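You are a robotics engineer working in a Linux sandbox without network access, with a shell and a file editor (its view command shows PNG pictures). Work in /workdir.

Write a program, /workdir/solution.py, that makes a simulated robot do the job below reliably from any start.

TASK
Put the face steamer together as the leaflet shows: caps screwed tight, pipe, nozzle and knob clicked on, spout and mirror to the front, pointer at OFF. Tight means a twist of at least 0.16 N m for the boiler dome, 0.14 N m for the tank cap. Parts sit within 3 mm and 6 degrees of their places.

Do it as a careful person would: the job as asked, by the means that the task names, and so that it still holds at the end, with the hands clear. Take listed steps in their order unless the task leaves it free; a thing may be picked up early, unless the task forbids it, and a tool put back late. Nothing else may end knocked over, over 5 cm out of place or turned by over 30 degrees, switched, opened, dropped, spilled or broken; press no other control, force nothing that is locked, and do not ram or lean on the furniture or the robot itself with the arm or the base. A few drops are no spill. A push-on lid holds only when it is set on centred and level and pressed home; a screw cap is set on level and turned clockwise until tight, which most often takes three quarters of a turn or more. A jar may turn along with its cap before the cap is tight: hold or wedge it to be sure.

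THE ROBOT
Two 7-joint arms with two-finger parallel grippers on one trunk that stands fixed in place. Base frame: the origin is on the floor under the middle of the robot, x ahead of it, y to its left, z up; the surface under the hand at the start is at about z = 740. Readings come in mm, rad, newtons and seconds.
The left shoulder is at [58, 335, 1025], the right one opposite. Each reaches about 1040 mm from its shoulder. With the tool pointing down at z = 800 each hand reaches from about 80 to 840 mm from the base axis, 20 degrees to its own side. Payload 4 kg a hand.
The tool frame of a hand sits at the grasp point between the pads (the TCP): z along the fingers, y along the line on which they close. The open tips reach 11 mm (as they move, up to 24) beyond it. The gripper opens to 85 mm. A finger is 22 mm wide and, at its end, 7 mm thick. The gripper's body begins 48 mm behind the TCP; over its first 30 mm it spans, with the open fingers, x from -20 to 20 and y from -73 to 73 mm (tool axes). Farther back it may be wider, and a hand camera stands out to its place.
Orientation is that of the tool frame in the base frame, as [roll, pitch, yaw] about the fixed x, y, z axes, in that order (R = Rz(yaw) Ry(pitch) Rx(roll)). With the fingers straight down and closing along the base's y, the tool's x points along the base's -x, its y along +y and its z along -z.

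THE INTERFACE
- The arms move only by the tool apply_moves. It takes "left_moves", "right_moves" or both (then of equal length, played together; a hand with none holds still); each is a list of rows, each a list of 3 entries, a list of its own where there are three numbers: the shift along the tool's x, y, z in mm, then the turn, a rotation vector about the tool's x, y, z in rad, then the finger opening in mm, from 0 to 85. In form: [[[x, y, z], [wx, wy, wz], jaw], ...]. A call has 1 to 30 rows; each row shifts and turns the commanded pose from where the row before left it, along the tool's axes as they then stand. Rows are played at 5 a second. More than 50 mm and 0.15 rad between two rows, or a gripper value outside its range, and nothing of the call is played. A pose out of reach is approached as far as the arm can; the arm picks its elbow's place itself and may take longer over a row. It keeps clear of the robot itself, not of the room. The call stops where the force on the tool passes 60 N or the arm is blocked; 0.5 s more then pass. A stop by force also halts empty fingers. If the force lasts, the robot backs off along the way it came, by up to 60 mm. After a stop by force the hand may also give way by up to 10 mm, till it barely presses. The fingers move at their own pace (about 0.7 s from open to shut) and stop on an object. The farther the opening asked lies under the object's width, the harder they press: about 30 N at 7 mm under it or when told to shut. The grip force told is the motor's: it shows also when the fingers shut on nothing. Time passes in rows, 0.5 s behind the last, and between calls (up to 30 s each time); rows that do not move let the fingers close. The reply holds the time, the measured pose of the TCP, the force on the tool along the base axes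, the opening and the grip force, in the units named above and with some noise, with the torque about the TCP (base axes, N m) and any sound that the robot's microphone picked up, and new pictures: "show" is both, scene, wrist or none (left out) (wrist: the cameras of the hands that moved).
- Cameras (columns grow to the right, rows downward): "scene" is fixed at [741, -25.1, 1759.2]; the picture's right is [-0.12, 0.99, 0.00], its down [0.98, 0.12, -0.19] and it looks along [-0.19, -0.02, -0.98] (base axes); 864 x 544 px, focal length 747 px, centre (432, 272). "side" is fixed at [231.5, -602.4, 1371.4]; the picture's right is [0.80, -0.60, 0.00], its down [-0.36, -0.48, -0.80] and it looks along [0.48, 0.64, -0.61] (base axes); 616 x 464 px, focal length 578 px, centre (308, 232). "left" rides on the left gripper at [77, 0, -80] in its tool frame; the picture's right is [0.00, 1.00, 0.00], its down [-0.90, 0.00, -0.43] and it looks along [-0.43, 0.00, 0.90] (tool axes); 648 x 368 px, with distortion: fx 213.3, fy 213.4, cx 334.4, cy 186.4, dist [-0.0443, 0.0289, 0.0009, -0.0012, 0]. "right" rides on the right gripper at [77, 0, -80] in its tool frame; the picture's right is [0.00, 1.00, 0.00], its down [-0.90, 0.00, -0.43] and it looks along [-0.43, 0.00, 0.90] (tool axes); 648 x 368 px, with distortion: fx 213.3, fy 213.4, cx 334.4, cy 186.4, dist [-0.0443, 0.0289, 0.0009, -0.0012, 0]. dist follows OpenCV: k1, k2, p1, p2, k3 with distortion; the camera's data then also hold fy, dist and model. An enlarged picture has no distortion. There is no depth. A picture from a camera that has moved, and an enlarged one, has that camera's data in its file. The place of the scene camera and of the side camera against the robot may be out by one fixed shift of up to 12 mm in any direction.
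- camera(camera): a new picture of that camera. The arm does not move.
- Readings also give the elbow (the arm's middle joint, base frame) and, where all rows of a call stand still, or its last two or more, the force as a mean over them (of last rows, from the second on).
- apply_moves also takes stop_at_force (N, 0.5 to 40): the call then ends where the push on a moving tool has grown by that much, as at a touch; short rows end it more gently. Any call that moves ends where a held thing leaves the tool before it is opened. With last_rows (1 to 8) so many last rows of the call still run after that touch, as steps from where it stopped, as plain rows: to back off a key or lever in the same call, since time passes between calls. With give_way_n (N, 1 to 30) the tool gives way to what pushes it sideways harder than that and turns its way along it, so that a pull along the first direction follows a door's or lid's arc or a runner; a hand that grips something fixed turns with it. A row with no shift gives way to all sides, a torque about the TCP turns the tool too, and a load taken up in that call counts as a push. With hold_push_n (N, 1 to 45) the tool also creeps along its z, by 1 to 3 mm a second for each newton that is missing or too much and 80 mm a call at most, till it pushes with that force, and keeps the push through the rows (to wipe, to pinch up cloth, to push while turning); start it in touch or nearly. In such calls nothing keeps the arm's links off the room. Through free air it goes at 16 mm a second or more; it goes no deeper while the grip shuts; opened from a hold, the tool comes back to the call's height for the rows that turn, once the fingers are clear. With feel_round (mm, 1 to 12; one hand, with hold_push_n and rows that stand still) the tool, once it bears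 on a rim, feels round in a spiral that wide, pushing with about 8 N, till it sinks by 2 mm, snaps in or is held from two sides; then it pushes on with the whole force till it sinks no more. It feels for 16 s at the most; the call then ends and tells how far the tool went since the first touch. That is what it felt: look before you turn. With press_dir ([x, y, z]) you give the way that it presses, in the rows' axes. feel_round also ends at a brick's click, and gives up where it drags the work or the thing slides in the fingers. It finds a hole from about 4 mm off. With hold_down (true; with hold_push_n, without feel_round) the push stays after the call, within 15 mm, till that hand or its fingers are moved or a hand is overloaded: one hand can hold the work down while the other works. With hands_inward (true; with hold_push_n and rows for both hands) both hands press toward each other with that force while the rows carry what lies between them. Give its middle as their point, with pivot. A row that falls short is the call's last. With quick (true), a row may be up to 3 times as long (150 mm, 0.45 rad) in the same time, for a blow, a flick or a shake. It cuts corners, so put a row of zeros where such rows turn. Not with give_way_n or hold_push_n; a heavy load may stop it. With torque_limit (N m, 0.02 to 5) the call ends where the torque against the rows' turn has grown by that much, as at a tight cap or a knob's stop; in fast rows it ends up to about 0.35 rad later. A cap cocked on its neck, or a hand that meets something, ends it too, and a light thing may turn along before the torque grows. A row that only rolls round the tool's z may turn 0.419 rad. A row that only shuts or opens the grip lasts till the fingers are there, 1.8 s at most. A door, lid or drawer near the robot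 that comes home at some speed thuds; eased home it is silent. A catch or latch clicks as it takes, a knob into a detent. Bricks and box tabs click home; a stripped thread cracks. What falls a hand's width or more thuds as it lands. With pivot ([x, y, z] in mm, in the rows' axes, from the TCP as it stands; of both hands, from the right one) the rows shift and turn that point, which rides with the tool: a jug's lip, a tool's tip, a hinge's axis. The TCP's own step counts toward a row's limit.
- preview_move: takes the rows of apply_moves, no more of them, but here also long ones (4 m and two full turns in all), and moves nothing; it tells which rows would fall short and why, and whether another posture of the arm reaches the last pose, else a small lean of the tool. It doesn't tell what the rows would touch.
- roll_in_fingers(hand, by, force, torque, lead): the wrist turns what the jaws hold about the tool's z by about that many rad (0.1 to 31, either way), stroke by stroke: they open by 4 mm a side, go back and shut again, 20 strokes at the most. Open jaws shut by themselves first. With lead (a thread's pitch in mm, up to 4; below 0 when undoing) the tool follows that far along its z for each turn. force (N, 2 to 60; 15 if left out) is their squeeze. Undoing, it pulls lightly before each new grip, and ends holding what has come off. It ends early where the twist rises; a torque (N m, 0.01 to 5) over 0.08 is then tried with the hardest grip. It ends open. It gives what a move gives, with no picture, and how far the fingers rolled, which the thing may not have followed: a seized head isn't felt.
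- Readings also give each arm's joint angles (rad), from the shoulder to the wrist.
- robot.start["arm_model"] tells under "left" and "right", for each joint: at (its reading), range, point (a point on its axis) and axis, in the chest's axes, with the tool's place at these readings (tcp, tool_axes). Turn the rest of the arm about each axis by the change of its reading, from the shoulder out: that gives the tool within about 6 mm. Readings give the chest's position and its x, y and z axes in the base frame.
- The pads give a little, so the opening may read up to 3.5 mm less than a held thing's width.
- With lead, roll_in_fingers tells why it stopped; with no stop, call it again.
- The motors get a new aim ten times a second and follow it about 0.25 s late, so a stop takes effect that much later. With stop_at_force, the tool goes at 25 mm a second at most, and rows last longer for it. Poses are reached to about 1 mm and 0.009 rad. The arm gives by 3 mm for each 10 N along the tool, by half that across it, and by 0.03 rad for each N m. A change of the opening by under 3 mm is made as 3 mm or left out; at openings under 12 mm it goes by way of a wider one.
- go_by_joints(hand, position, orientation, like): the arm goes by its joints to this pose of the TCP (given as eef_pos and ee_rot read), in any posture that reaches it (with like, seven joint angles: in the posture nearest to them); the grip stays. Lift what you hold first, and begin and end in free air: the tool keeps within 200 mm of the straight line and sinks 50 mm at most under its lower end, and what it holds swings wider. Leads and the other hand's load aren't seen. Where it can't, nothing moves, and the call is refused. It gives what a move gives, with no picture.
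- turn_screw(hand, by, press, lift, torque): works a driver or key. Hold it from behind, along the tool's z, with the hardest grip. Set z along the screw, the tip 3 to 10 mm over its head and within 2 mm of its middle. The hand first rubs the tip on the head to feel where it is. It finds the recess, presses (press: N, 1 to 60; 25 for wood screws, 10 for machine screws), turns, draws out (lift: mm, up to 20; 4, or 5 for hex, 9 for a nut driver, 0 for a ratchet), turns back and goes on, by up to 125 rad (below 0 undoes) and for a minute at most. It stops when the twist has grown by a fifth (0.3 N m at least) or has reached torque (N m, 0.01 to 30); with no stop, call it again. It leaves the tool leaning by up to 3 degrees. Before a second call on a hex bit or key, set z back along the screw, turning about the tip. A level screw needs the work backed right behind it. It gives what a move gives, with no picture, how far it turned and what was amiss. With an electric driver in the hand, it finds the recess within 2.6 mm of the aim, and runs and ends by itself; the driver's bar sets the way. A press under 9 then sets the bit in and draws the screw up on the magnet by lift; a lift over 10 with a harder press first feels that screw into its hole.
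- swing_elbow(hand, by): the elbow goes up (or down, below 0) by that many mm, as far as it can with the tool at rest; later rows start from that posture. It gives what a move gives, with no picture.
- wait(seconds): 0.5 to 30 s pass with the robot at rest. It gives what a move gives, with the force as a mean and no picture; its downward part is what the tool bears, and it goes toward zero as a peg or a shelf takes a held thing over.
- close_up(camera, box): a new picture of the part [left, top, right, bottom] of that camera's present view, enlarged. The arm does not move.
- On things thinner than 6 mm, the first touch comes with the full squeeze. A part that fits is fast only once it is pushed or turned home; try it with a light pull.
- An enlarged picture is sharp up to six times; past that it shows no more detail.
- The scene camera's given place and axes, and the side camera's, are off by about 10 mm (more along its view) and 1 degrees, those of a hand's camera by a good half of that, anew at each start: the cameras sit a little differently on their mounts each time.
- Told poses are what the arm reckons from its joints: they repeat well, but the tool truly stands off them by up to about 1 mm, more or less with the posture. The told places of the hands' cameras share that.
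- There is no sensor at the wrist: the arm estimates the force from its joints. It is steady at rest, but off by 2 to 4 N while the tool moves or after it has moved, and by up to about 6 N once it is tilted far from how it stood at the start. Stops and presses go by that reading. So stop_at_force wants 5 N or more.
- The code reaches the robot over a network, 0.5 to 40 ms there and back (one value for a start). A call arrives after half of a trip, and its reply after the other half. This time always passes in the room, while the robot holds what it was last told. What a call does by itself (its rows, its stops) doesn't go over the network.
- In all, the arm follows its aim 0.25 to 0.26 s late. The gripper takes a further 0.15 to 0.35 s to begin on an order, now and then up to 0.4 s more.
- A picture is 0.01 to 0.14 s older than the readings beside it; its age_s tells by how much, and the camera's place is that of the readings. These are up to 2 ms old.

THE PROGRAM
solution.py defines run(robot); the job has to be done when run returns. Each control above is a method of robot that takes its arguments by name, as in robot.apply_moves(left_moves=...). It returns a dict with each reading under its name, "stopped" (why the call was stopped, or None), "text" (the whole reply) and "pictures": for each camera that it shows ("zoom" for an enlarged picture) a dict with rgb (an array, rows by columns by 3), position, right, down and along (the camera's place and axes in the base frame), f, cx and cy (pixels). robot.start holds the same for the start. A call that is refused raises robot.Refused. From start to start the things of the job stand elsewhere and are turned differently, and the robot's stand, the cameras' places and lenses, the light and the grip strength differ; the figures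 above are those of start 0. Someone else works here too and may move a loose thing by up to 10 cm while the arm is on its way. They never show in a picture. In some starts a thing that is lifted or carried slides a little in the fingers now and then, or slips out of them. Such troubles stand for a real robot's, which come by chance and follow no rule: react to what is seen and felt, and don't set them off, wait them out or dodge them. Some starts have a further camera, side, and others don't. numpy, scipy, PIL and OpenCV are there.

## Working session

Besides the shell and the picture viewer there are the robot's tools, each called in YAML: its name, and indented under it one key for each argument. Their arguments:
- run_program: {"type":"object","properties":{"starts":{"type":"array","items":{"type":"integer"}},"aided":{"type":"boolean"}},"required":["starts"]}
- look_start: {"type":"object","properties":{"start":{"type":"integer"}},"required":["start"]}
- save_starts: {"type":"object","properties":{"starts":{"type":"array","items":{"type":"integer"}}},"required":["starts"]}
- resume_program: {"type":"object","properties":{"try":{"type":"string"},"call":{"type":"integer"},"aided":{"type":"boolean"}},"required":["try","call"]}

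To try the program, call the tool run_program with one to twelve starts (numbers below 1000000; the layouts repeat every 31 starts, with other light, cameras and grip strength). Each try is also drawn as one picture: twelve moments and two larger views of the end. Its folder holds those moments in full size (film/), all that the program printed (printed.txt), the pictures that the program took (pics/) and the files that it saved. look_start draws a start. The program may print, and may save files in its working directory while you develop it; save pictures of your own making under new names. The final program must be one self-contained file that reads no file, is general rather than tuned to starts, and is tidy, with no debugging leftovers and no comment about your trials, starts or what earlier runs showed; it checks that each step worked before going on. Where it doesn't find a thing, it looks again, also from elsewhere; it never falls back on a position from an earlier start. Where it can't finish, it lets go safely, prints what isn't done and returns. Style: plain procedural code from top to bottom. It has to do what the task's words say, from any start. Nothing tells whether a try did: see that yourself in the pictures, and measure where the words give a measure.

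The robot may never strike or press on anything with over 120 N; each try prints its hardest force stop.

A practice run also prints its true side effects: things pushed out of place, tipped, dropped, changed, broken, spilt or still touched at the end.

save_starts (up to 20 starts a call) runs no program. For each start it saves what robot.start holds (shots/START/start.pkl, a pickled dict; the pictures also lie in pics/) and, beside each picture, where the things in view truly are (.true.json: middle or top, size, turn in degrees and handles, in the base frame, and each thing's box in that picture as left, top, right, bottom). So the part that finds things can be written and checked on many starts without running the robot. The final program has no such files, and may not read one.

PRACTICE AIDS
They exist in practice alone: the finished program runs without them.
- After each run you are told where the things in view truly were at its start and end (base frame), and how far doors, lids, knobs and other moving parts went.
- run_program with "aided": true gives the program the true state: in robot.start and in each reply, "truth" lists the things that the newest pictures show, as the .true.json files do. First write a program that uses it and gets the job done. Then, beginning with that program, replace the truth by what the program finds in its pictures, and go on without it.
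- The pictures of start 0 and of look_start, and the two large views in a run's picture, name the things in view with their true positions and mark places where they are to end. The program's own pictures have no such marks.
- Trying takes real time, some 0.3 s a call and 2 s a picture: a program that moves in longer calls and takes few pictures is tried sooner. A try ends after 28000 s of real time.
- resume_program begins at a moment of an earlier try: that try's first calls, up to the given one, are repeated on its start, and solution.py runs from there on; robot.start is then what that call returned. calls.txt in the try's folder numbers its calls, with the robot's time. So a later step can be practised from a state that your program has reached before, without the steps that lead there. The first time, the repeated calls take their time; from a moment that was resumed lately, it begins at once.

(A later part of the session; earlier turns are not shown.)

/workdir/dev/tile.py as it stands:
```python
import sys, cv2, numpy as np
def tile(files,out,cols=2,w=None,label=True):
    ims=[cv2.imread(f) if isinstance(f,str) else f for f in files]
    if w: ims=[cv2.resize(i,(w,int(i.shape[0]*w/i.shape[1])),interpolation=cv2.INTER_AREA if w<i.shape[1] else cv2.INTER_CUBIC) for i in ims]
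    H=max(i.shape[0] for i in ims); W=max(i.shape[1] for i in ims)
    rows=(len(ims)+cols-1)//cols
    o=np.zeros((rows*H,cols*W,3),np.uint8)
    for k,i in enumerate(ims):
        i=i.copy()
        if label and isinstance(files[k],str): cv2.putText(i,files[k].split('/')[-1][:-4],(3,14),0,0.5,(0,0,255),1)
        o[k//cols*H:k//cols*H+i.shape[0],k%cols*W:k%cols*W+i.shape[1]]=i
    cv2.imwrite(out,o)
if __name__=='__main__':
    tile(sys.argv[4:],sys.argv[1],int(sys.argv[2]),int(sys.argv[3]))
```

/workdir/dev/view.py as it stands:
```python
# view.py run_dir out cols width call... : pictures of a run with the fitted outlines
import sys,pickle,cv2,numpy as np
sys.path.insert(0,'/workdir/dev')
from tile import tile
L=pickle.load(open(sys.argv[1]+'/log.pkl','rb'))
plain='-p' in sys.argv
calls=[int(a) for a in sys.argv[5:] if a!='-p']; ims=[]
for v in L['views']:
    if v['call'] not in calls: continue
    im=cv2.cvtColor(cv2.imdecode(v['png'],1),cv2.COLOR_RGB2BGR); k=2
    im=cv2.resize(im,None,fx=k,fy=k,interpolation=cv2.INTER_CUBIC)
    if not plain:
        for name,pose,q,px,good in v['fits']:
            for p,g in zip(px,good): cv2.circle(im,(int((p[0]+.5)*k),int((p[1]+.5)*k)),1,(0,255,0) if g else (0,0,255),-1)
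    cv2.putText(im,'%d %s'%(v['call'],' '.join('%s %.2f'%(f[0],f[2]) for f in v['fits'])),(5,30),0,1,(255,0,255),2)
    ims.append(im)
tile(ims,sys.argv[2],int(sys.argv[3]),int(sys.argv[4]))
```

run_program:
  starts: [0,1]
  aided: true

```text
start 0: the program ran to its end; ended at 737 s after 404 calls; force stops 0; side effects: none; picture: runs/011_start0/film.png
truly, at the start (base frame, mm): steamer housing middle [642.0, 15.0, 772.0], turned -91.0 degrees; boiler cup middle [521.0, 212.0, 772.0], turned -88.0 degrees; sealing ring middle [711.0, 345.0, 755.0], turned -88.0 degrees; herb basket middle [716.0, 220.0, 759.0], turned -88.0 degrees; cucumber chunk middle [668.0, 278.0, 764.0], turned -88.0 degrees; water tank middle [520.0, -301.0, 790.0], turned -91.0 degrees; filter cartridge middle [622.0, -182.0, 779.0], turned -91.0 degrees; battery pack middle [620.0, -302.0, 772.0], turned -91.0 degrees; scent vial middle [571.0, -242.0, 768.0], turned -91.0 degrees; stem mirror middle [717.0, -309.0, 821.0], turned -91.0 degrees; boiler dome middle [521.0, 337.0, 783.0], turned -88.0 degrees; steam pipe middle [616.0, 211.0, 771.0], turned -88.0 degrees; nozzle head middle [617.0, 347.0, 769.0], turned -123.0 degrees; tank cap middle [522.0, -181.0, 758.0], turned -91.0 degrees; timer knob middle [717.0, -179.0, 753.0], turned -41.0 degrees; blue boiler tray middle [618.0, 276.0, 746.0], turned -88.0 degrees
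truly, at the end (base frame, mm): steamer housing middle [645.0, 17.0, 772.0], turned -91.0 degrees; boiler cup middle [660.0, 69.0, 794.0], turned -119.0 degrees; sealing ring middle [661.0, 69.0, 808.0], turned -149.0 degrees; herb basket middle [660.0, 68.0, 817.0], turned -119.0 degrees; cucumber chunk middle [659.0, 67.0, 826.0], turned -129.0 degrees; water tank middle [666.0, -38.0, 818.0], turned -2.0 degrees; filter cartridge middle [665.0, -38.0, 839.0], turned -83.0 degrees; battery pack middle [597.0, -42.0, 794.0], turned -91.0 degrees; scent vial middle [599.0, 18.0, 796.0], turned -72.0 degrees; stem mirror middle [717.0, -309.0, 821.0], turned -91.0 degrees; boiler dome middle [661.0, 69.0, 834.0], turned 104.0 degrees; steam pipe middle [661.0, 69.0, 884.0], turned -100.0 degrees; nozzle head middle [651.0, 69.0, 922.0], turned -91.0 degrees; tank cap middle [666.0, -38.0, 866.0], turned 97.0 degrees; timer knob middle [596.0, 76.0, 801.0], turned -91.0 degrees; blue boiler tray middle [618.0, 276.0, 746.0], turned -88.0 degrees
[ 0.02  0.28  0.06  0.01  0.   -0.23] [-0.05  0.28  0.17 -0.02  0.19 -0.26] w 41.60
[394 718]        true-est [1.9 0.1 0.3] tilt 0/0 yaw 0
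[394 718]   housing 0.54 [ 0.21 -0.15  0.04  0.01  0.    0.01]
[395 720]   aim [ 0.13  0.38 18.8  -0.01 -0.23 -0.17]
[396 722]    ! stopped in row 7 (left hand): the force on the tool changed by as much as was asked
[396 722]   down [-0.28 -0.28  6.7  -0.1   0.3  -0.18] [0.1, -0.7, 0.9]
[400 729]    ! heard: snap
[400 729]   press [-0.28  0.17 -0.46  0.32  0.4   0.11] [-2.5, 0.1, 13.8]
[403 732]   housing 0.60 [-0.01  0.54 -0.21  0.01  0.    0.  ]
[403 732]   check 0.69/0.70 [-0.06 -0.37  1.05  0.49 -0.02 -0.15] [-0.07 -0.28  1.23  0.45  0.09 -0.2 ] true-est [0.7 0.1 1.2] tilt 0/0 yaw 0
The nozzle is in place.
[403 732] ===== mirror real 1291 cpu 67
Stopped: no hand can bring the mirror to its place. Not fitted: mirror
[404 737] end real 1296 cpu 67

start 1: the program ran to its end; ended at 522 s after 170 calls; force stops 0; side effects: guest towel was pushed out of place; picture: runs/011_start1/film.png
truly, at the start (base frame, mm): steamer housing middle [644.0, 99.0, 772.0], turned -103.0 degrees; boiler cup middle [524.0, 302.0, 772.0], turned -92.0 degrees; sealing ring middle [723.0, 422.0, 755.0], turned -92.0 degrees; herb basket middle [719.0, 297.0, 759.0], turned -92.0 degrees; cucumber chunk middle [676.0, 358.0, 764.0], turned -92.0 degrees; water tank middle [519.0, -233.0, 790.0], turned -91.0 degrees; filter cartridge middle [621.0, -115.0, 779.0], turned -91.0 degrees; battery pack middle [619.0, -235.0, 772.0], turned -91.0 degrees; scent vial middle [570.0, -174.0, 768.0], turned -91.0 degrees; stem mirror middle [716.0, -241.0, 821.0], turned -91.0 degrees; boiler dome middle [533.0, 427.0, 783.0], turned -92.0 degrees; steam pipe middle [619.0, 294.0, 771.0], turned -92.0 degrees; nozzle head middle [630.0, 430.0, 769.0], turned -127.0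 degrees; tank cap middle [521.0, -113.0, 758.0], turned -91.0 degrees; timer knob middle [716.0, -111.0, 753.0], turned -41.0 degrees; blue tank tray middle [615.0, -175.0, 752.0], turned -91.0 degrees
truly, at the end (base frame, mm): steamer housing middle [479.0, -84.0, 772.0], turned -92.0 degrees; boiler cup middle [495.0, -33.0, 794.0], turned -99.0 degrees; sealing ring middle [723.0, 422.0, 755.0], turned -92.0 degrees; herb basket middle [719.0, 297.0, 759.0], turned -92.0 degrees; cucumber chunk middle [676.0, 358.0, 764.0], turned -92.0 degrees; water tank middle [499.0, -140.0, 818.0], turned -92.0 degrees; filter cartridge middle [557.0, -334.0, 779.0], turned -80.0 degrees; battery pack middle [577.0, -451.0, 772.0], turned -81.0 degrees; scent vial middle [524.0, -359.0, 754.0], turned 131.0 degrees; stem mirror middle [670.0, -446.0, 821.0], turned -80.0 degrees; boiler dome middle [533.0, 427.0, 783.0], turned -92.0 degrees; steam pipe middle [619.0, 294.0, 771.0], turned -92.0 degrees; nozzle head middle [630.0, 430.0, 769.0], turned -127.0 degrees; tank cap middle [459.0, -348.0, 758.0], turned -81.0 degrees; timer knob middle [649.0, -312.0, 753.0], turned -30.0 degrees; blue tank tray middle [562.0, -394.0, 752.0], turned -80.0 degrees
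over 0.09 [-4.31  0.59  0.31  0.02 -0.01  0.93] true-est [-17.3   2.3  27.8] tilt 0/0 yaw -180
[160 478] missing battery 0.00
[160 478] found tank 0.15 [ 517.58 -134.44  744.08] -1.93 true-est [-18.6  -5.6  27.9] tilt 0/0 yaw -90
[160 478] plan tank left cost 0.4 lean 0 spin 0 turned 90 
[162 491]    miss [-0.03  0.52  0.92 -0.21  0.11 -0.23] [0.522, 0.991, -0.723, 0.953, 0.599, 1.377, 2.068]
[163 491] missing tank 0.12
[163 491] found battery 0.27 [ 430.67 -141.58  740.04] 87.57 true-est [ 146.3 -309.4    4. ] tilt 0/0 yaw -169
[166 502] found tank 0.15 [ 517.56 -134.68  744.06] -1.67 true-est [-18.6  -5.3  27.9] tilt 0/0 yaw -90
[166 502] plan tank left cost 0.4 lean 0 spin 0 turned 90 
[169 515] missing tank 0.13
Stopped: the tank could not be fitted. Not fitted: tank, filter, ring, basket, cucumber, dome, cap, knob, vial, battery, pipe, nozzle, mirror
[170 522] end real 790 cpu 121
```

```bash
cd /workdir; grep -E "screw|stroke|heard|press|check|=====|Stopped|Trace" runs/011_start0/printed.txt | cut -c1-200
```

```text
[44 122] ===== cup real 196 cpu 41
[62 155]   check 0.46/0.43 [ 0.03  0.22  0.37 -0.12 -0.37  0.  ] [-0.95  0.84  0.5   0.78  0.93  0.  ] true-est [ 0.4 -0.  -0.3] tilt 0/0 yaw 0
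[62 155] ===== tank real 243 cpu 43
[80 188]   check 0.35/0.32 [ 0.23 -0.11  0.62  0.08 -0.07 -0.27] [ 0.29  0.16  0.71  0.3  -0.08 -0.19] true-est [ 0.7 -0.3  0.6] tilt 0/0 yaw 179
[80 188] ===== filter real 291 cpu 46
[97 215]   check 0.65/0.67 [-0.12  0.09  0.34 -0.3  -0.36  0.  ] [-0.61  0.29  0.63 -0.17 -0.13  0.  ] true-est [ 0.1 -0.1  0.3] tilt 0/0 yaw 0
[97 215] ===== ring real 328 cpu 48
[116 250]   press [-0.23 -0.43  0.36 -0.09  0.17 -0.13] [-2.3, -1.8, 5.5]
[119 252]   check 0.39/0.41 [-0.47  0.7   0.44  0.45  0.32  0.  ] [-0.6   0.73  0.79  1.26  0.51  0.  ] true-est [0.5 1.  0. ] tilt 0/0 yaw 0
[119 252] ===== basket real 384 cpu 50
[136 275]   check 0.60/0.60 [-0.32  0.26 -0.28 -0.06 -0.28 -0.  ] [-0.38  0.3  -0.23  0.02 -0.21 -0.  ] true-est [-0.6  0.  -0.1] tilt 0/0 yaw 0
[136 275] ===== cucumber real 426 cpu 51
[153 300]   check 0.28/0.28 [ 0.09 -0.24 -0.14  0.73 -0.53 -0.  ] [-0.05 -0.91  0.67  0.39 -0.88 -0.  ] true-est [-1.1 -1.3 -0.1] tilt 0/0 yaw 0
[153 300] ===== dome real 467 cpu 52
[169 347]   stroke (np.int64(-49), np.int64(175)) turned 49 z 2.6 [0.4, 0.0, 0.17] [-7.8, 7.7, 14.9] 59.60
[173 363]   stroke (np.int64(-49), np.int64(175)) turned 210 z -4.9 [0.01, 0.16, 0.15] [2.2, 0.0, 1.9] 58.80
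[177 371]   stroke (np.int64(-49), np.int64(175)) turned 266 z 2.8 [-0.31, -0.27, 0.1] [4.4, -5.5, 5.2] 59.20
[181 386]   stroke (np.int64(-49), np.int64(175)) turned 440 z 2.5 [-0.01, -0.07, 0.12] [3.9, -3.5, 4.2] 60.00
[185 400]   stroke (np.int64(-49), np.int64(175)) turned 615 z -5.3 [0.21, -0.21, 0.04] [-1.0, -3.2, -8.0] 59.60
[189 415]   stroke (np.int64(-49), np.int64(175)) turned 739 z 2.8 [0.06, 0.02, 0.15] [1.1, 0.5, 0.3] 58.80
[193 420]   stroke (np.int64(-49), np.int64(175)) turned 754 z 0.1 [0.23, 0.17, -0.01] [1.0, -0.5, 0.6] 59.60
[194 420]    screw stop hand -159.6 part 139.00 [658.0, 69.0, 834.0] housing -90.00 [0.23, 0.17, -0.01]
[198 425]    screw regrip hand -123.5 part 139.00 [658.0, 69.0, 834.0] housing -90.00 [0.26, 0.33, 0.07]
[200 426]    screw 31 hand -127.4 part 135.00 [658.0, 69.0, 834.0] housing -90.00 [0.43, 0.41, -0.03]
[202 428]    screw 27 hand -131.7 part 131.00 [658.0, 69.0, 834.0] housing -90.00 [0.79, 0.47, 0.1]
[204 429]    screw 23 hand -135.7 part 127.00 [658.0, 69.0, 834.0] housing -90.00 [0.57, 0.55, 0.12]
[206 430]    screw 16 hand -142.5 part 120.00 [661.0, 69.0, 834.0] housing -91.00 [0.5, 0.61, 0.06]
[208 432]    screw 9 hand -149.6 part 113.00 [661.0, 69.0, 834.0] housing -91.00 [0.48, 0.47, 0.02]
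[210 433]    screw 2 hand -156.7 part 106.00 [661.0, 69.0, 834.0] housing -91.00 [0.58, 0.36, 0.12]
[212 434]    screw 6 hand -152.8 part 110.00 [661.0, 69.0, 834.0] housing -91.00 [0.43, 0.22, -0.13]
[214 436]    screw 10 hand -148.2 part 114.00 [661.0, 69.0, 834.0] housing -91.00 [0.66, -0.04, 0.05]
[216 437]    screw 14 hand -144.9 part 117.00 [661.0, 69.0, 834.0] housing -91.00 [0.51, 0.25, 0.07]
[218 438]    screw 21 hand -137.6 part 125.00 [661.0, 69.0, 834.0] housing -91.00 [0.5, 0.37, 0.0]
[220 440]    screw 14 hand -144.1 part 118.00 [661.0, 69.0, 834.0] housing -91.00 [0.36, 0.36, 0.11]
[222 441]    screw 7 hand -151.6 part 111.00 [661.0, 69.0, 834.0] housing -91.00 [0.31, 0.12, 0.11]
[224 442]    screw 0 hand -158.5 part 104.00 [661.0, 69.0, 834.0] housing -91.00 [0.67, -0.02, 0.06]
[227 446]   check 0.59/0.59 [ 0.45  0.8   1.05  0.13 -0.11 -0.  ] [ 0.47  0.84  1.18  0.23 -0.19 -0.  ] true-est [1.1 0.4 1.2] tilt 0/0 yaw 0
[227 446] ===== cap real 834 cpu 55
[243 481]   stroke (np.int64(-175), np.int64(56)) turned 175 z 2.8 [-0.1, -0.25, 0.13] [-1.0, 0.8, 4.1] 44.40
[247 496]   stroke (np.int64(-175), np.int64(56)) turned 350 z -1.0 [-0.06, -0.27, 0.07] [0.7, 0.1, -0.3] 44.00
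[251 510]   stroke (np.int64(-175), np.int64(56)) turned 525 z 0.6 [-0.05, -0.02, 0.18] [0.9, 0.1, 3.6] 44.40
[255 522]   stroke (np.int64(-175), np.int64(56)) turned 544 z -1.6 [0.13, -0.1, 0.01] [-1.4, -0.2, -1.5] 44.80
[259 526]   stroke (np.int64(-175), np.int64(56)) turned 547 z -0.4 [0.07, -0.21, -0.2] [-0.8, 0.1, -1.2] 44.40
[260 526]    screw stop hand 123.9 part 101.00 [666.0, -39.0, 867.0] housing -91.00 [0.07, -0.21, -0.2]
[264 530]    screw regrip hand 162.4 part 100.00 [666.0, -38.0, 866.0] housing -91.00 [0.01, -0.43, 0.05]
[266 532]    screw 31 hand 158.6 part 96.00 [666.0, -38.0, 866.0] housing -91.00 [-0.12, -0.35, 0.34]
[268 533]    screw 27 hand 154.6 part 96.00 [666.0, -38.0, 866.0] housing -91.00 [-0.17, -0.14, 0.54]
[270 534]    screw 23 hand 150.2 part 96.00 [666.0, -38.0, 866.0] housing -91.00 [0.08, -0.22, 0.39]
[272 536]    screw 16 hand 143.5 part 96.00 [666.0, -38.0, 867.0] housing -91.00 [0.08, -0.16, 0.42]
[274 537]    screw 9 hand 136.8 part 96.00 [666.0, -39.0, 866.0] housing -91.00 [-0.17, -0.17, 0.65]
[276 538]    screw 2 hand 128.7 part 96.00 [666.0, -38.0, 866.0] housing -91.00 [0.06, -0.12, 0.58]
[278 540]    screw 6 hand 131.8 part 99.00 [666.0, -38.0, 866.0] housing -91.00 [0.0, -0.09, -0.22]
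[280 541]    screw 10 hand 137.3 part 105.00 [665.0, -38.0, 867.0] housing -91.00 [-0.19, -0.32, -0.19]
[282 542]    screw 14 hand 141.3 part 109.00 [665.0, -38.0, 867.0] housing -91.00 [-0.05, -0.36, -0.15]
[284 544]    screw 21 hand 148.5 part 116.00 [665.0, -37.0, 867.0] housing -91.00 [-0.09, -0.29, -0.18]
[286 545]    screw 14 hand 141.9 part 109.00 [664.0, -37.0, 867.0] housing -91.00 [-0.18, -0.28, 0.17]
[288 546]    screw 7 hand 134.4 part 102.00 [664.0, -37.0, 867.0] housing -91.00 [-0.12, -0.38, 0.2]
[290 548]    screw 0 hand 127.5 part 97.00 [665.0, -37.0, 867.0] housing -91.00 [0.1, -0.23, 0.46]
[293 551]   check 0.57/0.58 [ 0.17 -0.02  0.47  0.01  0.14  0.  ] [0.1  0.16 0.74 0.08 0.13 0.  ] true-est [ 0.5  0.1 -0.1] tilt 0/0 yaw 0
[293 551] ===== knob real 1042 cpu 57
[311 581]   press [ 0.04  0.16  1.1  -0.23 -0.08 -0.17] [-2.6, -2.5, 11.1]
[314 583]   check 0.52/0.56 [ 0.25 -0.68 -0.14  0.56  0.4  -0.34] [-0.21 -1.16  0.63  0.58  0.9   0.06] true-est [-0.8  0.   0.3] tilt 0/0 yaw -1
[317 590]    ! heard: snap
[317 590]   press [-0.11  1.01  2.21 -0.12  0.21 -0.2 ] [-3.7, -2.3, 14.6]
[320 592]   check 0.57/0.59 [-0.14 -0.66 -0.81  0.54  0.27 -0.59] [-0.34 -0.78 -0.6   0.7   0.83 -0.07] true-est [-1.1 -0.1 -0.6] tilt 0/0 yaw 0
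[320 592] ===== vial real 1096 cpu 60
[337 619]   check 0.42/0.44 [-0.05  0.05  0.46 -0.46  0.15 -0.  ] [-0.21  0.22  2.85 -0.83 -1.58  0.  ] true-est [ 0.5 -0.2  0.2] tilt 0/0 yaw 0
[337 619] ===== battery real 1134 cpu 62
[354 646]   check 0.56/0.56 [ 0.09  0.19  0.26 -0.25  0.27 -0.27] [ 0.18  0.72  0.37  0.29  0.18 -0.21] true-est [-0.3 -0.4  0.2] tilt 0/0 yaw -180
[354 646] ===== pipe real 1170 cpu 64
[373 684]   press [-0.06 -0.15 -1.05 -0.09 -0.23  0.04] [-2.1, 2.1, 15.3]
[376 687]   check 0.38/0.42 [ 0.19  0.02  1.86 -0.19  0.36  0.  ] [-0.   -0.2   2.63 -0.1   0.13 -0.  ] true-est [0.5 0.3 2.1] tilt 0/0 yaw 0
[379 694]    ! heard: snap
[379 694]   press [ 0.25 -0.16  0.15  0.09 -0.4   0.21] [-3.5, 2.1, 18.9]
[382 697]   check 0.39/0.41 [-0.14  0.09  0.91 -0.13  0.28 -0.  ] [-0.29 -0.03  1.37 -0.05  0.18 -0.  ] true-est [0.4 0.2 1. ] tilt 0/0 yaw 0
[382 697] ===== nozzle real 1237 cpu 66
[400 729]    ! heard: snap
[400 729]   press [-0.28  0.17 -0.46  0.32  0.4   0.11] [-2.5, 0.1, 13.8]
[403 732]   check 0.69/0.70 [-0.06 -0.37  1.05  0.49 -0.02 -0.15] [-0.07 -0.28  1.23  0.45  0.09 -0.2 ] true-est [0.7 0.1 1.2] tilt 0/0 yaw 0
[403 732] ===== mirror real 1291 cpu 67
Stopped: no hand can bring the mirror to its place. Not fitted: mirror
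```

```bash
cd /workdir && head -120 runs/011_start1/printed.txt | cut -c1-200
```

```text
[5 8] scene 0.50 3
[6 14]    miss [-0.13  1.1  -0.1   0.21  0.11 -0.22] [0.155, 0.714, -0.506, 1.157, 0.326, 1.349, 2.625]
[7 14]   search housing 50 0.48
[9 17]   search housing 50 0.53
[11 22]   search housing 50 0.64
[13 26]   search housing 50 0.49
[13 26] mount [ -3.93  -0.19 -13.32   0.1   -0.32   0.32] housing [ 643.21   99.66  739.58   -0.     -0.   -102.83] residual 2.22
[15 32] found basket 0.55 [716.9  297.11 743.9 ] 0.00 true-est [ 2.1 -0.1 -0.3] tilt 0/0 yaw 0
[15 32] found ring 0.45 [720.86 422.02 751.44] 0.00 true-est [ 2.1 -0.  -0.5] tilt 0/0 yaw 0
[15 32] found dome 0.43 [531.62 428.04 743.94] -0.00 true-est [ 1.4 -1.  -0.4] tilt 0/0 yaw 0
[15 32] found cup 0.41 [522.56 302.83 744.  ] -0.00 true-est [ 1.4 -0.8  0.1] tilt 0/0 yaw 0
[15 32] found nozzle 0.37 [636.66 424.97 743.93] -126.27 true-est [ 1.4 -0.9  0.2] tilt 0/0 yaw -1
[15 32] found cucumber 0.36 [674.19 358.38 743.9 ] -0.00 true-est [ 1.8 -0.4  0.1] tilt 0/0 yaw 0
[15 32] found pipe 0.33 [617.32 295.03 743.94] 0.00 true-est [ 1.7 -1.   0.1] tilt 0/0 yaw 0
[18 56]    miss [ 0.46 -0.82  0.92 -0.21 -0.    0.23] [0.496, 0.951, -0.567, 0.698, 0.45, 1.574, 2.669]
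[19 56]   search housing 50 0.65
[21 58]   search housing 50 0.50
[23 63]   search housing 50 0.58
[25 67]   search housing 50 0.60
[25 67] mount [ 1.94 -4.45 12.89  0.34  0.08  0.13] housing [ 644.94   99.68  739.79   -0.     -0.   -102.67] residual 2.15
[26 74]    miss [ 0.5   0.22 -1.19  0.38  0.08  0.  ] [-0.215, 0.504, -0.808, 1.62, 0.424, 1.147, 2.541]
[27 74] found cap 0.61 [ 520.68 -112.73  744.  ] -0.00 true-est [ 0.3 -0.3 -0. ] tilt 0/0 yaw 0
[27 74] found battery 0.47 [ 618.93 -234.02  743.97] 88.03 true-est [ 0.1 -1.   0. ] tilt 0/0 yaw -179
[27 74] found vial 0.44 [ 570.29 -173.33  743.91] -0.00 true-est [-0.3 -0.7  0.1] tilt 0/0 yaw 0
[27 74] found filter 0.41 [ 620.85 -114.17  743.81] -0.00 true-est [ 0.2 -0.8 -0.3] tilt 0/0 yaw 0
[27 74] found mirror 0.37 [ 715.96 -240.54  743.89] -88.59 true-est [-0.3 -0.5  0.1] tilt 1/0 yaw -2
[27 74] found tank 0.37 [ 518.98 -232.21  743.96] 88.71 true-est [ 0.  -0.8  0. ] tilt 0/0 yaw -180
[27 74] found knob 0.27 [ 715.52 -110.76  743.88] -49.70 true-est [ 0.5 -0.2 -0.1] tilt 0/0 yaw 9
[27 74] ===== cup real 124 cpu 25
[27 74] plan cup left cost 0.0 lean 0 spin 50 turned 90 
[30 85] missing cup 0.00
[30 85] missing nozzle 0.19
[30 85] found cup 0.31 [562.34 355.18 743.85] -0.00 true-est [ 0.7 -1.2  0.2] tilt 0/0 yaw 0
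[30 85] plan cup left cost 0.0 lean 0 spin 60 turned 80 
[32 90] found nozzle 0.30 [636.94 424.79 743.91] -128.35 true-est [ 0.9 -1.   0.2] tilt 0/0 yaw 1
[32 90] plan cup left cost 0.0 lean 0 spin 60 turned 80 
[34 94]   hover 0.38 [ 0.09  0.08  0.25  0.01 -0.   -0.  ] true-est [ 0.9 -1.  -0.1] tilt 0/0 yaw 0
[37 99]   grip 41.60 43.80 [ 0.15 -1.   -0.26  0.09 -0.1   0.09]
[39 104]    miss [ 0.05  1.01 -0.59  0.23 -0.19  0.02] [0.159, 0.939, -0.339, 0.929, 0.283, 1.306, 2.054]
[40 104]   held 0.46/0.55 [-0.1   0.63 -0.04  0.57  0.94  0.  ] [-0.69  0.94  0.2   0.18  0.16  0.  ] w 41.60
[40 104]        true-est [ 0.7 -0.2 -0. ] tilt 0/0 yaw 0
[40 104]   housing 0.78 [ 0.03 -1.41  0.37 -0.01  0.01 -0.08]
[42 106]   held 0.62/0.63 [-0.07  0.37  0.02 -0.03 -0.01 -0.  ] [-0.14  0.36  0.1  -0.02 -0.04 -0.  ] w 41.60
[42 106]        true-est [ 1.6 -1.1 -0.5] tilt 0/0 yaw 0
[42 106]   housing 0.75 [ 0.1  -0.24  0.14 -0.01  0.01 -0.02]
[43 107]   aim [ 0.16 -0.25 42.4  -0.01 -0.09  0.08]
[44 110]   down [ 0.37  0.21 -0.09 -0.02  0.24 -0.32] [-0.1, 0.4, 2.2]
[47 112]   housing 0.77 [-0.05  0.04 -0.29 -0.02 -0.01 -0.02]
[47 112]   check 0.43/0.42 [ 0.14  0.13  0.51  0.08 -0.12  0.  ] [ 0.22  0.1   0.85  0.28 -0.28  0.  ] true-est [ 1.5 -0.3  0. ] tilt 0/0 yaw 0
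The cup is in place.
[47 112] ===== tank real 184 cpu 30
[47 112] plan tank right cost 1.4 lean 8 spin 270 turned -180 
[50 121] plan tank right cost 1.4 lean 8 spin 270 turned -180 
[52 125]   hover 0.34 [-0.09 -0.63  0.18 -0.05  0.03 -0.07] true-est [-0.4 -0.2 -0.1] tilt 0/0 yaw 180
[55 131]   grip 52.00 44.20 [-0.26  0.52 -0.16  0.07  0.04  0.17]
[58 137]   held 0.18/0.23 [-0.11  0.11 -0.06 -0.21 -1.1  -0.06] [ 1.52  0.23 -3.73 -0.07  3.86  0.02] w 52.00
[58 137]        true-est [ -0.8  -0.2 -12.8] tilt 0/1 yaw 180
[58 137]   housing 0.75 [-0.14  1.66  0.12 -0.01  0.    0.04]
[60 138]   held 0.19/0.21 [ 0.02  0.17 -0.06 -0.09 -0.77 -0.17] [ 0.46  0.18 -0.51 -0.21 -0.57 -0.16] w 52.00
[60 138]        true-est [ -0.3   0.1 -12.1] tilt 1/1 yaw 180
[60 138]   housing 0.71 [-0.23  0.21  0.13 -0.01  0.    0.  ]
[62 140]   held 0.19/0.25 [-0.03  0.04 -0.05 -0.16 -0.97 -0.12] [-0.08  0.08 -9.4  -0.38 -5.3   0.06] w 52.00
[62 140]        true-est [ -0.3   0.  -12.2] tilt 0/1 yaw 180
[62 140]   housing 0.72 [ 0.12 -0.13 -0.08 -0.01  0.   -0.  ]
[64 141]   held 0.17/0.24 [-0.06  0.14 -0.03 -0.18 -0.81 -0.09] [-0.21  0.05 -9.35 -0.37 -5.4   0.15] w 52.00
[64 141]        true-est [-1.7  0.4 -2.8] tilt 1/5 yaw 179
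[64 141]   housing 0.72 [ 0.05  0.   -0.26 -0.01  0.    0.02]
[66 142]   held 0.22/0.22 [ 0.06  0.09 -0.05  0.07 -0.21 -0.13] [ 0.28  0.08 -0.29  0.02 -0.07 -0.11] w 52.00
[66 142]        true-est [ -0.5  -0.6 -12.7] tilt 1/1 yaw 180
[66 142]   housing 0.72 [-0.11  0.13  0.15 -0.01  0.   -0.  ]
[68 148]    ! stopped in row 18 (right hand): the arm was blocked
[68 148]    miss [-13.72  27.72 -11.24  -2.46  -2.    -0.32] [-0.195, 0.628, -0.688, 1.812, 0.634, 0.733, 2.314]
[69 148]   held 0.22/0.54 [ 0.14  0.3   0.02 -0.19  0.12 -0.19] [ 0.15  0.54 -4.98  0.16  1.66 -0.21] w 52.00
[69 148]        true-est [-0.7 -0.7 -0.2] tilt 3/3 yaw 179
[71 151]    ! stopped in row 3 (right hand): the force on the tool changed by as much as was asked
[73 153] plan tank left cost 2.4 lean 15 spin 270 turned -180 
[76 164] missing knob 0.00
[76 164] missing cap 0.00
[76 164] missing vial 0.00
[76 164] missing battery 0.00
[76 164] missing tank 0.05
[80 178] missing filter 0.00
[80 178] found filter 0.32 [ 559.92 -335.22  740.07] -0.00 true-est [-2.9  1.2  3.4] tilt 0/0 yaw 0
[80 178] found knob 0.25 [ 652.72 -312.15  740.08] -29.81 true-est [-3.7  0.2  3.7] tilt 0/0 yaw -0
[80 178] found battery 0.25 [ 457.07 -226.27  740.01] 88.62 true-est [ 119.9 -224.7    4. ] tilt 0/0 yaw -170
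[86 197] missing battery 0.06
[86 197] found cap 0.47 [ 461.69 -349.32  740.08] -0.00 true-est [-2.7  1.3  3.9] tilt 0/0 yaw 0
[86 197] found tank 0.20 [ 560.74 -223.89  743.99] -2.20 true-est [-35.7  -0.1  28. ] tilt 0/0 yaw -89
[86 197] plan tank left cost 2.8 lean 22 spin 0 turned 90 
[88 211]    miss [ 2.03 -0.52  0.15  0.07 -0.12  0.12] [0.785, 1.002, -0.506, 0.899, 0.813, 1.189, 1.874]
[89 211] missing tank 0.10
[89 211] found battery 0.55 [ 455.4  -225.34  740.07] 88.99 true-est [ 121.6 -225.7    3.9] tilt 0/0 yaw -170
[89 211] found cap 0.42 [ 457.91 -351.76  740.1 ] -0.00 true-est [1.1 3.8 3.9] tilt 0/0 yaw 0
[91 224]    miss [ 0.36 -0.53  0.82  0.23  0.37  0.41] [-0.25, 0.506, -0.862, 1.649, 0.442, 1.143, 2.515]
[92 224] found tank 0.15 [ 546.3  -223.01  743.98] 85.53 true-est [-21.3  -1.   28. ] tilt 0/0 yaw -177
[92 224] plan tank left cost 2.5 lean 15 spin 270 turned -180 
[94 236]    miss [-2.09  0.86 -0.91  0.14 -0.01 -0.24] [0.752, 1.031, -0.557, 0.801, 0.716, 1.281, 2.016]
[95 236] missing tank 0.12
[103 265]    miss [ 0.23 -0.48  1.03  0.04  0.08  0.13] [-0.45, 0.319, -0.93, 1.894, 0.323, 1.028, 2.578]
[104 265] missing battery 0.11
[104 265] found tank 0.15 [ 556.03 -225.51  743.97] -2.17 true-est [-31.    1.5  28. ] tilt 0/0 yaw -89
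[104 265] plan tank left cost 2.8 lean 22 spin 0 turned 90 
[106 279]    miss [-1.47  1.04  0.9  -0.09  0.29 -0.44] [0.778, 1.011, -0.538, 0.888, 0.834, 1.208, 1.862]
[107 279] missing tank 0.08
[107 279] found battery 0.41 [ 455.35 -225.57  740.22] 88.90 true-est [ 121.7 -225.4    3.8] tilt 0/0 yaw -170
[110 291] found tank 0.15 [ 546.31 -223.14  743.98] 85.13 true-est [-21.3  -0.9  28. ] tilt 0/0 yaw -176
[110 291] plan tank left cost 2.5 lean 15 spin 270 turned -180 
[112 304]    miss [-1.34  1.44 -0.29 -0.05 -0.41 -0.08] [0.745, 1.033, -0.578, 0.813, 0.742, 1.279, 2.009]
[113 304] missing tank 0.10
[115 316]    miss [-0.5  -1.12  0.37  0.22  0.19  0.18] [-0.272, 0.52, -0.902, 1.649, 0.468, 1.15, 2.496]
[122 334] missing battery 0.11
[122 334] found tank 0.16 [ 555.81 -224.27  743.93] -0.91 true-est [-30.8   0.3  28.1] tilt 0/0 yaw -90
[122 334] plan tank left cost 2.9 lean 22 spin 0 turned 90 
[125 348] missing tank 0.10
[125 348] found battery 0.49 [ 455.39 -225.52  740.19] 88.92 true-est [ 121.6 -225.5    3.8] tilt 0/0 yaw -170
[134 379] missing battery 0.10
[134 379] found tank 0.18 [ 554.21 -225.21  744.02] 0.42 true-est [-29.2   1.2  28. ] tilt 0/0 yaw -91
[134 379] plan tank left cost 3.0 lean 22 spin 0 turned 90 
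[136 393]    miss [-2.35  0.59 -0.1  -0.14 -0.17 -0.28] [0.78, 1.021, -0.569, 0.874, 0.876, 1.241, 1.806]
[137 393] missing tank 0.08
```

```bash
cd /workdir && awk '/===== dome/,/\[194/' runs/011_start0/printed.txt | cut -c1-200; awk '/===== cap/,/\[260/' runs/011_start0/printed.txt | cut -c1-200; head -50 runs/011_start0/printed.txt | cut -c1-150 | tail -38; python3 dev/view.py runs/011_start0 dev/t1.png 2 760 119 153 163 165 227 
```

```text
[153 300] ===== dome real 467 cpu 52
[153 300] plan dome left cost 0.1 lean 0 spin 50 turned 70 
[154 305]    miss [-1.08 -0.95 -0.29  0.13 -0.21  0.29] [-0.129, 0.501, -0.155, 1.791, 0.101, 0.853, 2.199]
[155 305] plan dome left cost 0.1 lean 0 spin 50 turned 70 
[157 308]   hover 0.58 [-0.1  -0.38  0.22 -0.   -0.01  0.  ] true-est [ 1.1 -0.2 -1. ] tilt 0/0 yaw 0
[160 314]   grip 60.00 29.70 [ 0.7   0.25 -0.45 -0.17  0.21  0.18]
[163 320]   held 0.65/0.66 [ 0.41 -0.22 -0.06  0.01 -0.08  0.  ] [ 0.55 -0.2  -0.2   0.01  0.01  0.  ] w 60.00
[163 320]        true-est [ 0.2 -0.9 -0.1] tilt 0/0 yaw 0
[163 320]   housing 0.67 [ 0.03 -0.25 -0.02  0.01 -0.   -0.12]
[165 321]   held 0.64/0.65 [ 0.2  -0.07 -0.08  0.   -0.04  0.01] [ 0.31 -0.06 -0.19  0.01  0.03  0.  ] w 60.00
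[165 321]        true-est [-0.4 -0.2 -0.6] tilt 0/0 yaw 0
[165 321]   housing 0.64 [ 0.09  0.11 -0.07  0.01 -0.   -0.1 ]
[166 322]   aim [ 0.23  0.22 58.21  0.11 -0.04 -0.1 ]
[167 326]    ! stopped in row 13 (left hand): the force on the tool changed by as much as was asked
[167 326]   down [-0.13  0.45 17.91 -0.38 -0.16 -0.21] [1.5, 0.4, -0.3]
[168 344]   felt [-5.01  4.11  3.02  0.22 -0.52 -0.1 ] []
[169 347]   stroke (np.int64(-49), np.int64(175)) turned 49 z 2.6 [0.4, 0.0, 0.17] [-7.8, 7.7, 14.9] 59.60
[173 363]    ! stopped in row 24 (left hand): the torque grew by the amount asked
[173 363]   stroke (np.int64(-49), np.int64(175)) turned 210 z -4.9 [0.01, 0.16, 0.15] [2.2, 0.0, 1.9] 58.80
[177 371]   stroke (np.int64(-49), np.int64(175)) turned 266 z 2.8 [-0.31, -0.27, 0.1] [4.4, -5.5, 5.2] 59.20
[181 386]   stroke (np.int64(-49), np.int64(175)) turned 440 z 2.5 [-0.01, -0.07, 0.12] [3.9, -3.5, 4.2] 60.00
[185 400]   stroke (np.int64(-49), np.int64(175)) turned 615 z -5.3 [0.21, -0.21, 0.04] [-1.0, -3.2, -8.0] 59.60
[189 415]    ! stopped in row 19 (left hand): the torque grew by the amount asked
[189 415]   stroke (np.int64(-49), np.int64(175)) turned 739 z 2.8 [0.06, 0.02, 0.15] [1.1, 0.5, 0.3] 58.80
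[193 420]    ! stopped in row 4 (left hand): the torque grew by the amount asked
[193 420]   stroke (np.int64(-49), np.int64(175)) turned 754 z 0.1 [0.23, 0.17, -0.01] [1.0, -0.5, 0.6] 59.60
[194 420]    screw stop hand -159.6 part 139.00 [658.0, 69.0, 834.0] housing -90.00 [0.23, 0.17, -0.01]
[227 446] ===== cap real 834 cpu 55
[227 446] plan cap right cost 0.7 lean 0 spin 320 turned 100 
[230 456] plan cap right cost 0.7 lean 0 spin 320 turned 100 
[232 460]   hover 0.54 [-0.23  0.25 -0.12  0.01  0.02 -0.  ] true-est [ 0.5 -0.3  0.3] tilt 0/0 yaw 0
[235 465]   grip 44.40 29.20 [-0.19 -0.07  0.14 -0.03 -0.03  0.31]
[238 470]   held 0.58/0.59 [ 0.28  0.12  0.01 -0.06  0.14  0.01] [ 0.46  0.11 -0.17 -0.06  0.05  0.01] w 44.40
[238 470]        true-est [ 0.1 -0.7  0.6] tilt 0/0 yaw 0
[238 470]   housing 0.55 [-0.82  1.11 -0.26 -0.01  0.    0.02]
[240 471]   held 0.51/0.54 [ 0.08  0.04 -0.06 -0.02  0.13  0.01] [ 0.47 -0.03 -0.47 -0.07 -0.13  0.01] w 44.40
[240 471]        true-est [ 0.2 -0.1 -0.3] tilt 0/0 yaw 0
[240 471]   housing 0.61 [ 0.07  0.13 -0.08 -0.01 -0.   -0.02]
[241 472]   aim [ 0.11 -0.05 27.87 -0.16  0.14 -0.2 ]
[242 475]   down [ 0.2   0.17  4.37 -0.08  0.22 -0.2 ] [-0.3, 0.0, 2.4]
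[243 481]   stroke (np.int64(-175), np.int64(56)) turned 175 z 2.8 [-0.1, -0.25, 0.13] [-1.0, 0.8, 4.1] 44.40
[247 496]   stroke (np.int64(-175), np.int64(56)) turned 350 z -1.0 [-0.06, -0.27, 0.07] [0.7, 0.1, -0.3] 44.00
[251 510]   stroke (np.int64(-175), np.int64(56)) turned 525 z 0.6 [-0.05, -0.02, 0.18] [0.9, 0.1, 3.6] 44.40
[255 522]    ! stopped in row 4 (right hand): the torque grew by the amount asked
[255 522]   stroke (np.int64(-175), np.int64(56)) turned 544 z -1.6 [0.13, -0.1, 0.01] [-1.4, -0.2, -1.5] 44.80
[259 526]    ! stopped in row 2 (right hand): the torque grew by the amount asked
[259 526]   stroke (np.int64(-175), np.int64(56)) turned 547 z -0.4 [0.07, -0.21, -0.2] [-0.8, 0.1, -1.2] 44.40
[260 526]    screw stop hand 123.9 part 101.00 [666.0, -39.0, 867.0] housing -91.00 [0.07, -0.21, -0.2]
[15 30] found cup 0.39 [519.8  212.13 744.03] -0.00 true-est [ 1.2 -0.1  0. ] tilt 0/0 yaw 0
[15 30] found pipe 0.32 [614.86 210.99 743.97] 0.00 true-est [1.1 0.  0. ] tilt 0/0 yaw 0
[18 52]    miss [-0.38 -0.83  2.29  0.26  0.4   0.33] [0.34, 0.815, -0.552, 0.986, 0.396, 1.44, 2.62]
[19 52]   search housing 50 0.60
[21 55]   search housing 50 0.54
[23 60]   search housing 50 0.60
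[24 64]    miss [-0.61  0.04 -0.86  0.03  0.17 -0.26] [0.536, 1.028, -0.056, 0.581, 0.047, 1.531, 0.241]
[25 64]   search housing 50 0.56
[25 64] mount [ 9.   -0.13 -2.91  0.23  0.4   0.4 ] housing [641.42  15.24 739.75  -0.    -0.   -91.41] residual 1.50
[26 70]    miss [ 0.6   0.78  0.55  0.22 -0.09  0.21] [-0.234, 0.417, -0.686, 1.703, 0.321, 1.079, 2.615]
[27 70] found cap 0.52 [ 521.11 -181.08  744.01] -0.00 true-est [ 0.9  0.1 -0. ] tilt 0/0 yaw 0
[27 70] found filter 0.44 [ 621.03 -182.72  743.94] 0.00 true-est [ 1.   0.7 -0.4] tilt 0/0 yaw 0
[27 70] found battery 0.43 [ 619.37 -302.7   743.94] 90.27 true-est [0.6 0.7 0.1] tilt 0/0 yaw 179
[27 70] found vial 0.38 [ 570.5  -241.88  743.98] 0.00 true-est [ 0.5 -0.1  0. ] tilt 0/0 yaw 0
[27 70] found tank 0.38 [ 519.22 -300.55  743.97] 88.81 true-est [ 0.8 -0.5  0. ] tilt 0/0 yaw -180
[28 70] found mirror 0.22 [ 716.31 -309.4   743.9 ] -106.81 true-est [0.4 0.5 0.1] tilt 1/0 yaw 16
[30 84]    miss [ 0.23 -0.   -0.99  0.2   0.19 -0.12] [-0.281, 0.386, -0.593, 1.717, 0.257, 1.066, 2.679]
[39 106] missing filter 0.09
[43 122]    miss [ 0.89 -0.77 -0.39 -0.21 -0.11  0.06] [0.108, 0.627, -0.49, 1.286, 0.291, 1.295, 1.492]
[44 122] missing mirror 0.14
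[44 122] found filter 0.31 [ 621.45 -182.11  743.92] 0.00 true-est [ 0.5  0.1 -0.4] tilt 0/0 yaw 0
[44 122] found knob 0.18 [ 715.87 -179.07  743.94] -39.98 true-est [ 1.1  0.1 -0.1] tilt 0/0 yaw -1
[44 122] ===== cup real 196 cpu 41
[44 122] plan cup left cost 0.0 lean 0 spin 0 turned 80 
[47 133] plan cup left cost 0.0 lean 0 spin 20 turned 80 
[49 137]   hover 0.40 [ 0.23  0.03 -0.17  0.02 -0.04  0.  ] true-est [ 1.  -0.  -0.1] tilt 0/0 yaw 0
[52 142]   grip 40.80 29.20 [ 0.16 -0.19  0.59  0.1   0.44  0.03]
[55 147]   held 0.60/0.63 [ 0.43 -0.32  0.15  0.32  0.15  0.01] [ 0.32 -0.34  0.34  0.33  0.12  0.01] w 40.80
[55 147]        true-est [ 0.6 -0.3  0.2] tilt 1/1 yaw 0
[55 147]   housing 0.79 [-0.23 -0.07  0.48 -0.    0.    0.03]
[57 148]   held 0.60/0.62 [-0.34 -0.13  0.04  0.25 -0.03  0.  ] [-0.51 -0.16  0.23  0.27 -0.05  0.  ] w 40.80
[57 148]        true-est [0.6 0.2 0.1] tilt 0/0 yaw 0
[57 148]   housing 0.77 [ 0.07 -0.48 -0.09 -0.    0.    0.03]
[58 150]   aim [-0.01 -0.25 42.57 -0.    0.21 -0.1 ]
[59 153]   down [ 0.34  0.83 -0.12  0.17 -0.27  0.47] [-0.3, -0.6, 4.4]
[62 155]   housing 0.76 [-0.01  0.4   0.25 -0.    0.   -0.08]
[62 155]   check 0.46/0.43 [ 0.03  0.22  0.37 -0.12 -0.37  0.  ] [-0.95  0.84  0.5   0.78  0.93  0.  ] true-est [ 0.4 -0.  -0.3] tilt 0/0 yaw 0
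The cup is in place.
```

View /workdir/dev/t1.png

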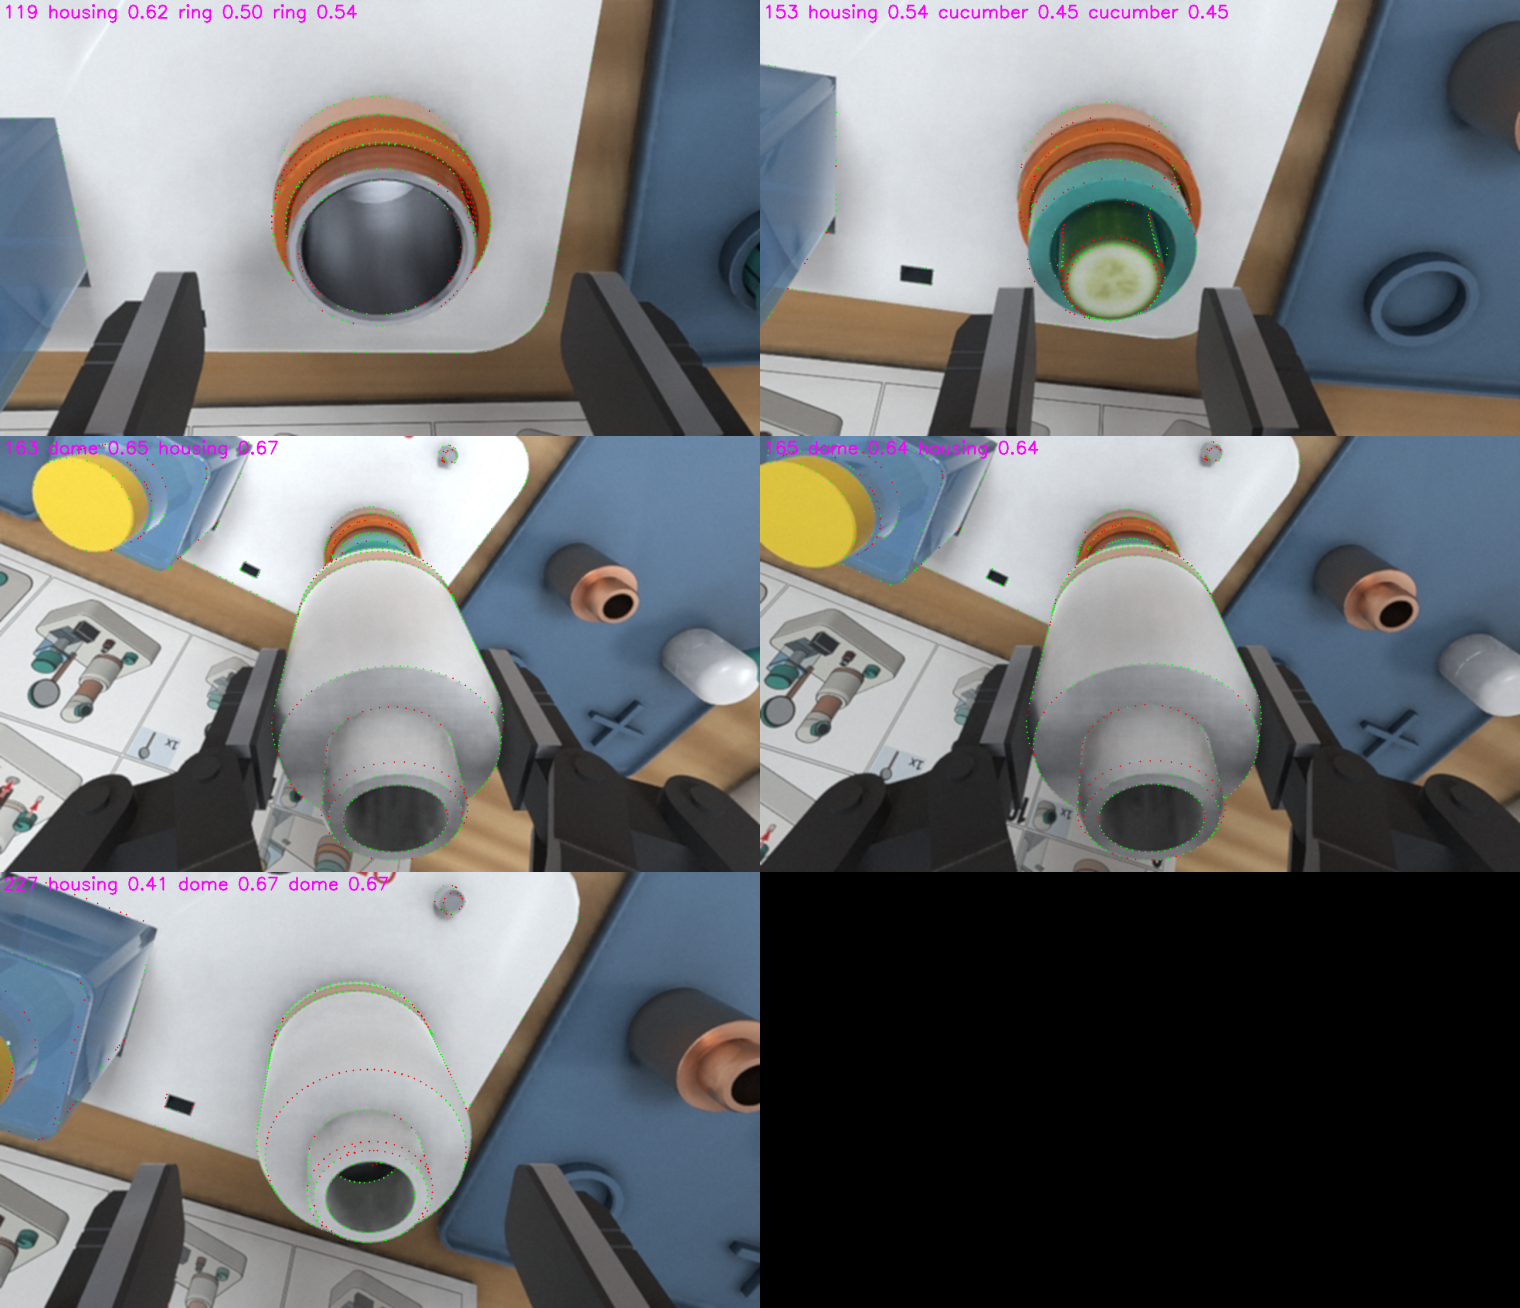

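```bash
cd /workdir && python3 dev/view.py runs/011_start0 dev/t1.png 2 760 28 31 39 44 && python3 dev/view.py runs/011_start1 dev/t2.png 2 760 27 58 60 69 && python3 dev/tile.py dev/t3.png 1 1520 dev/t1.png dev/t2.png
```

```text
(no output)
```

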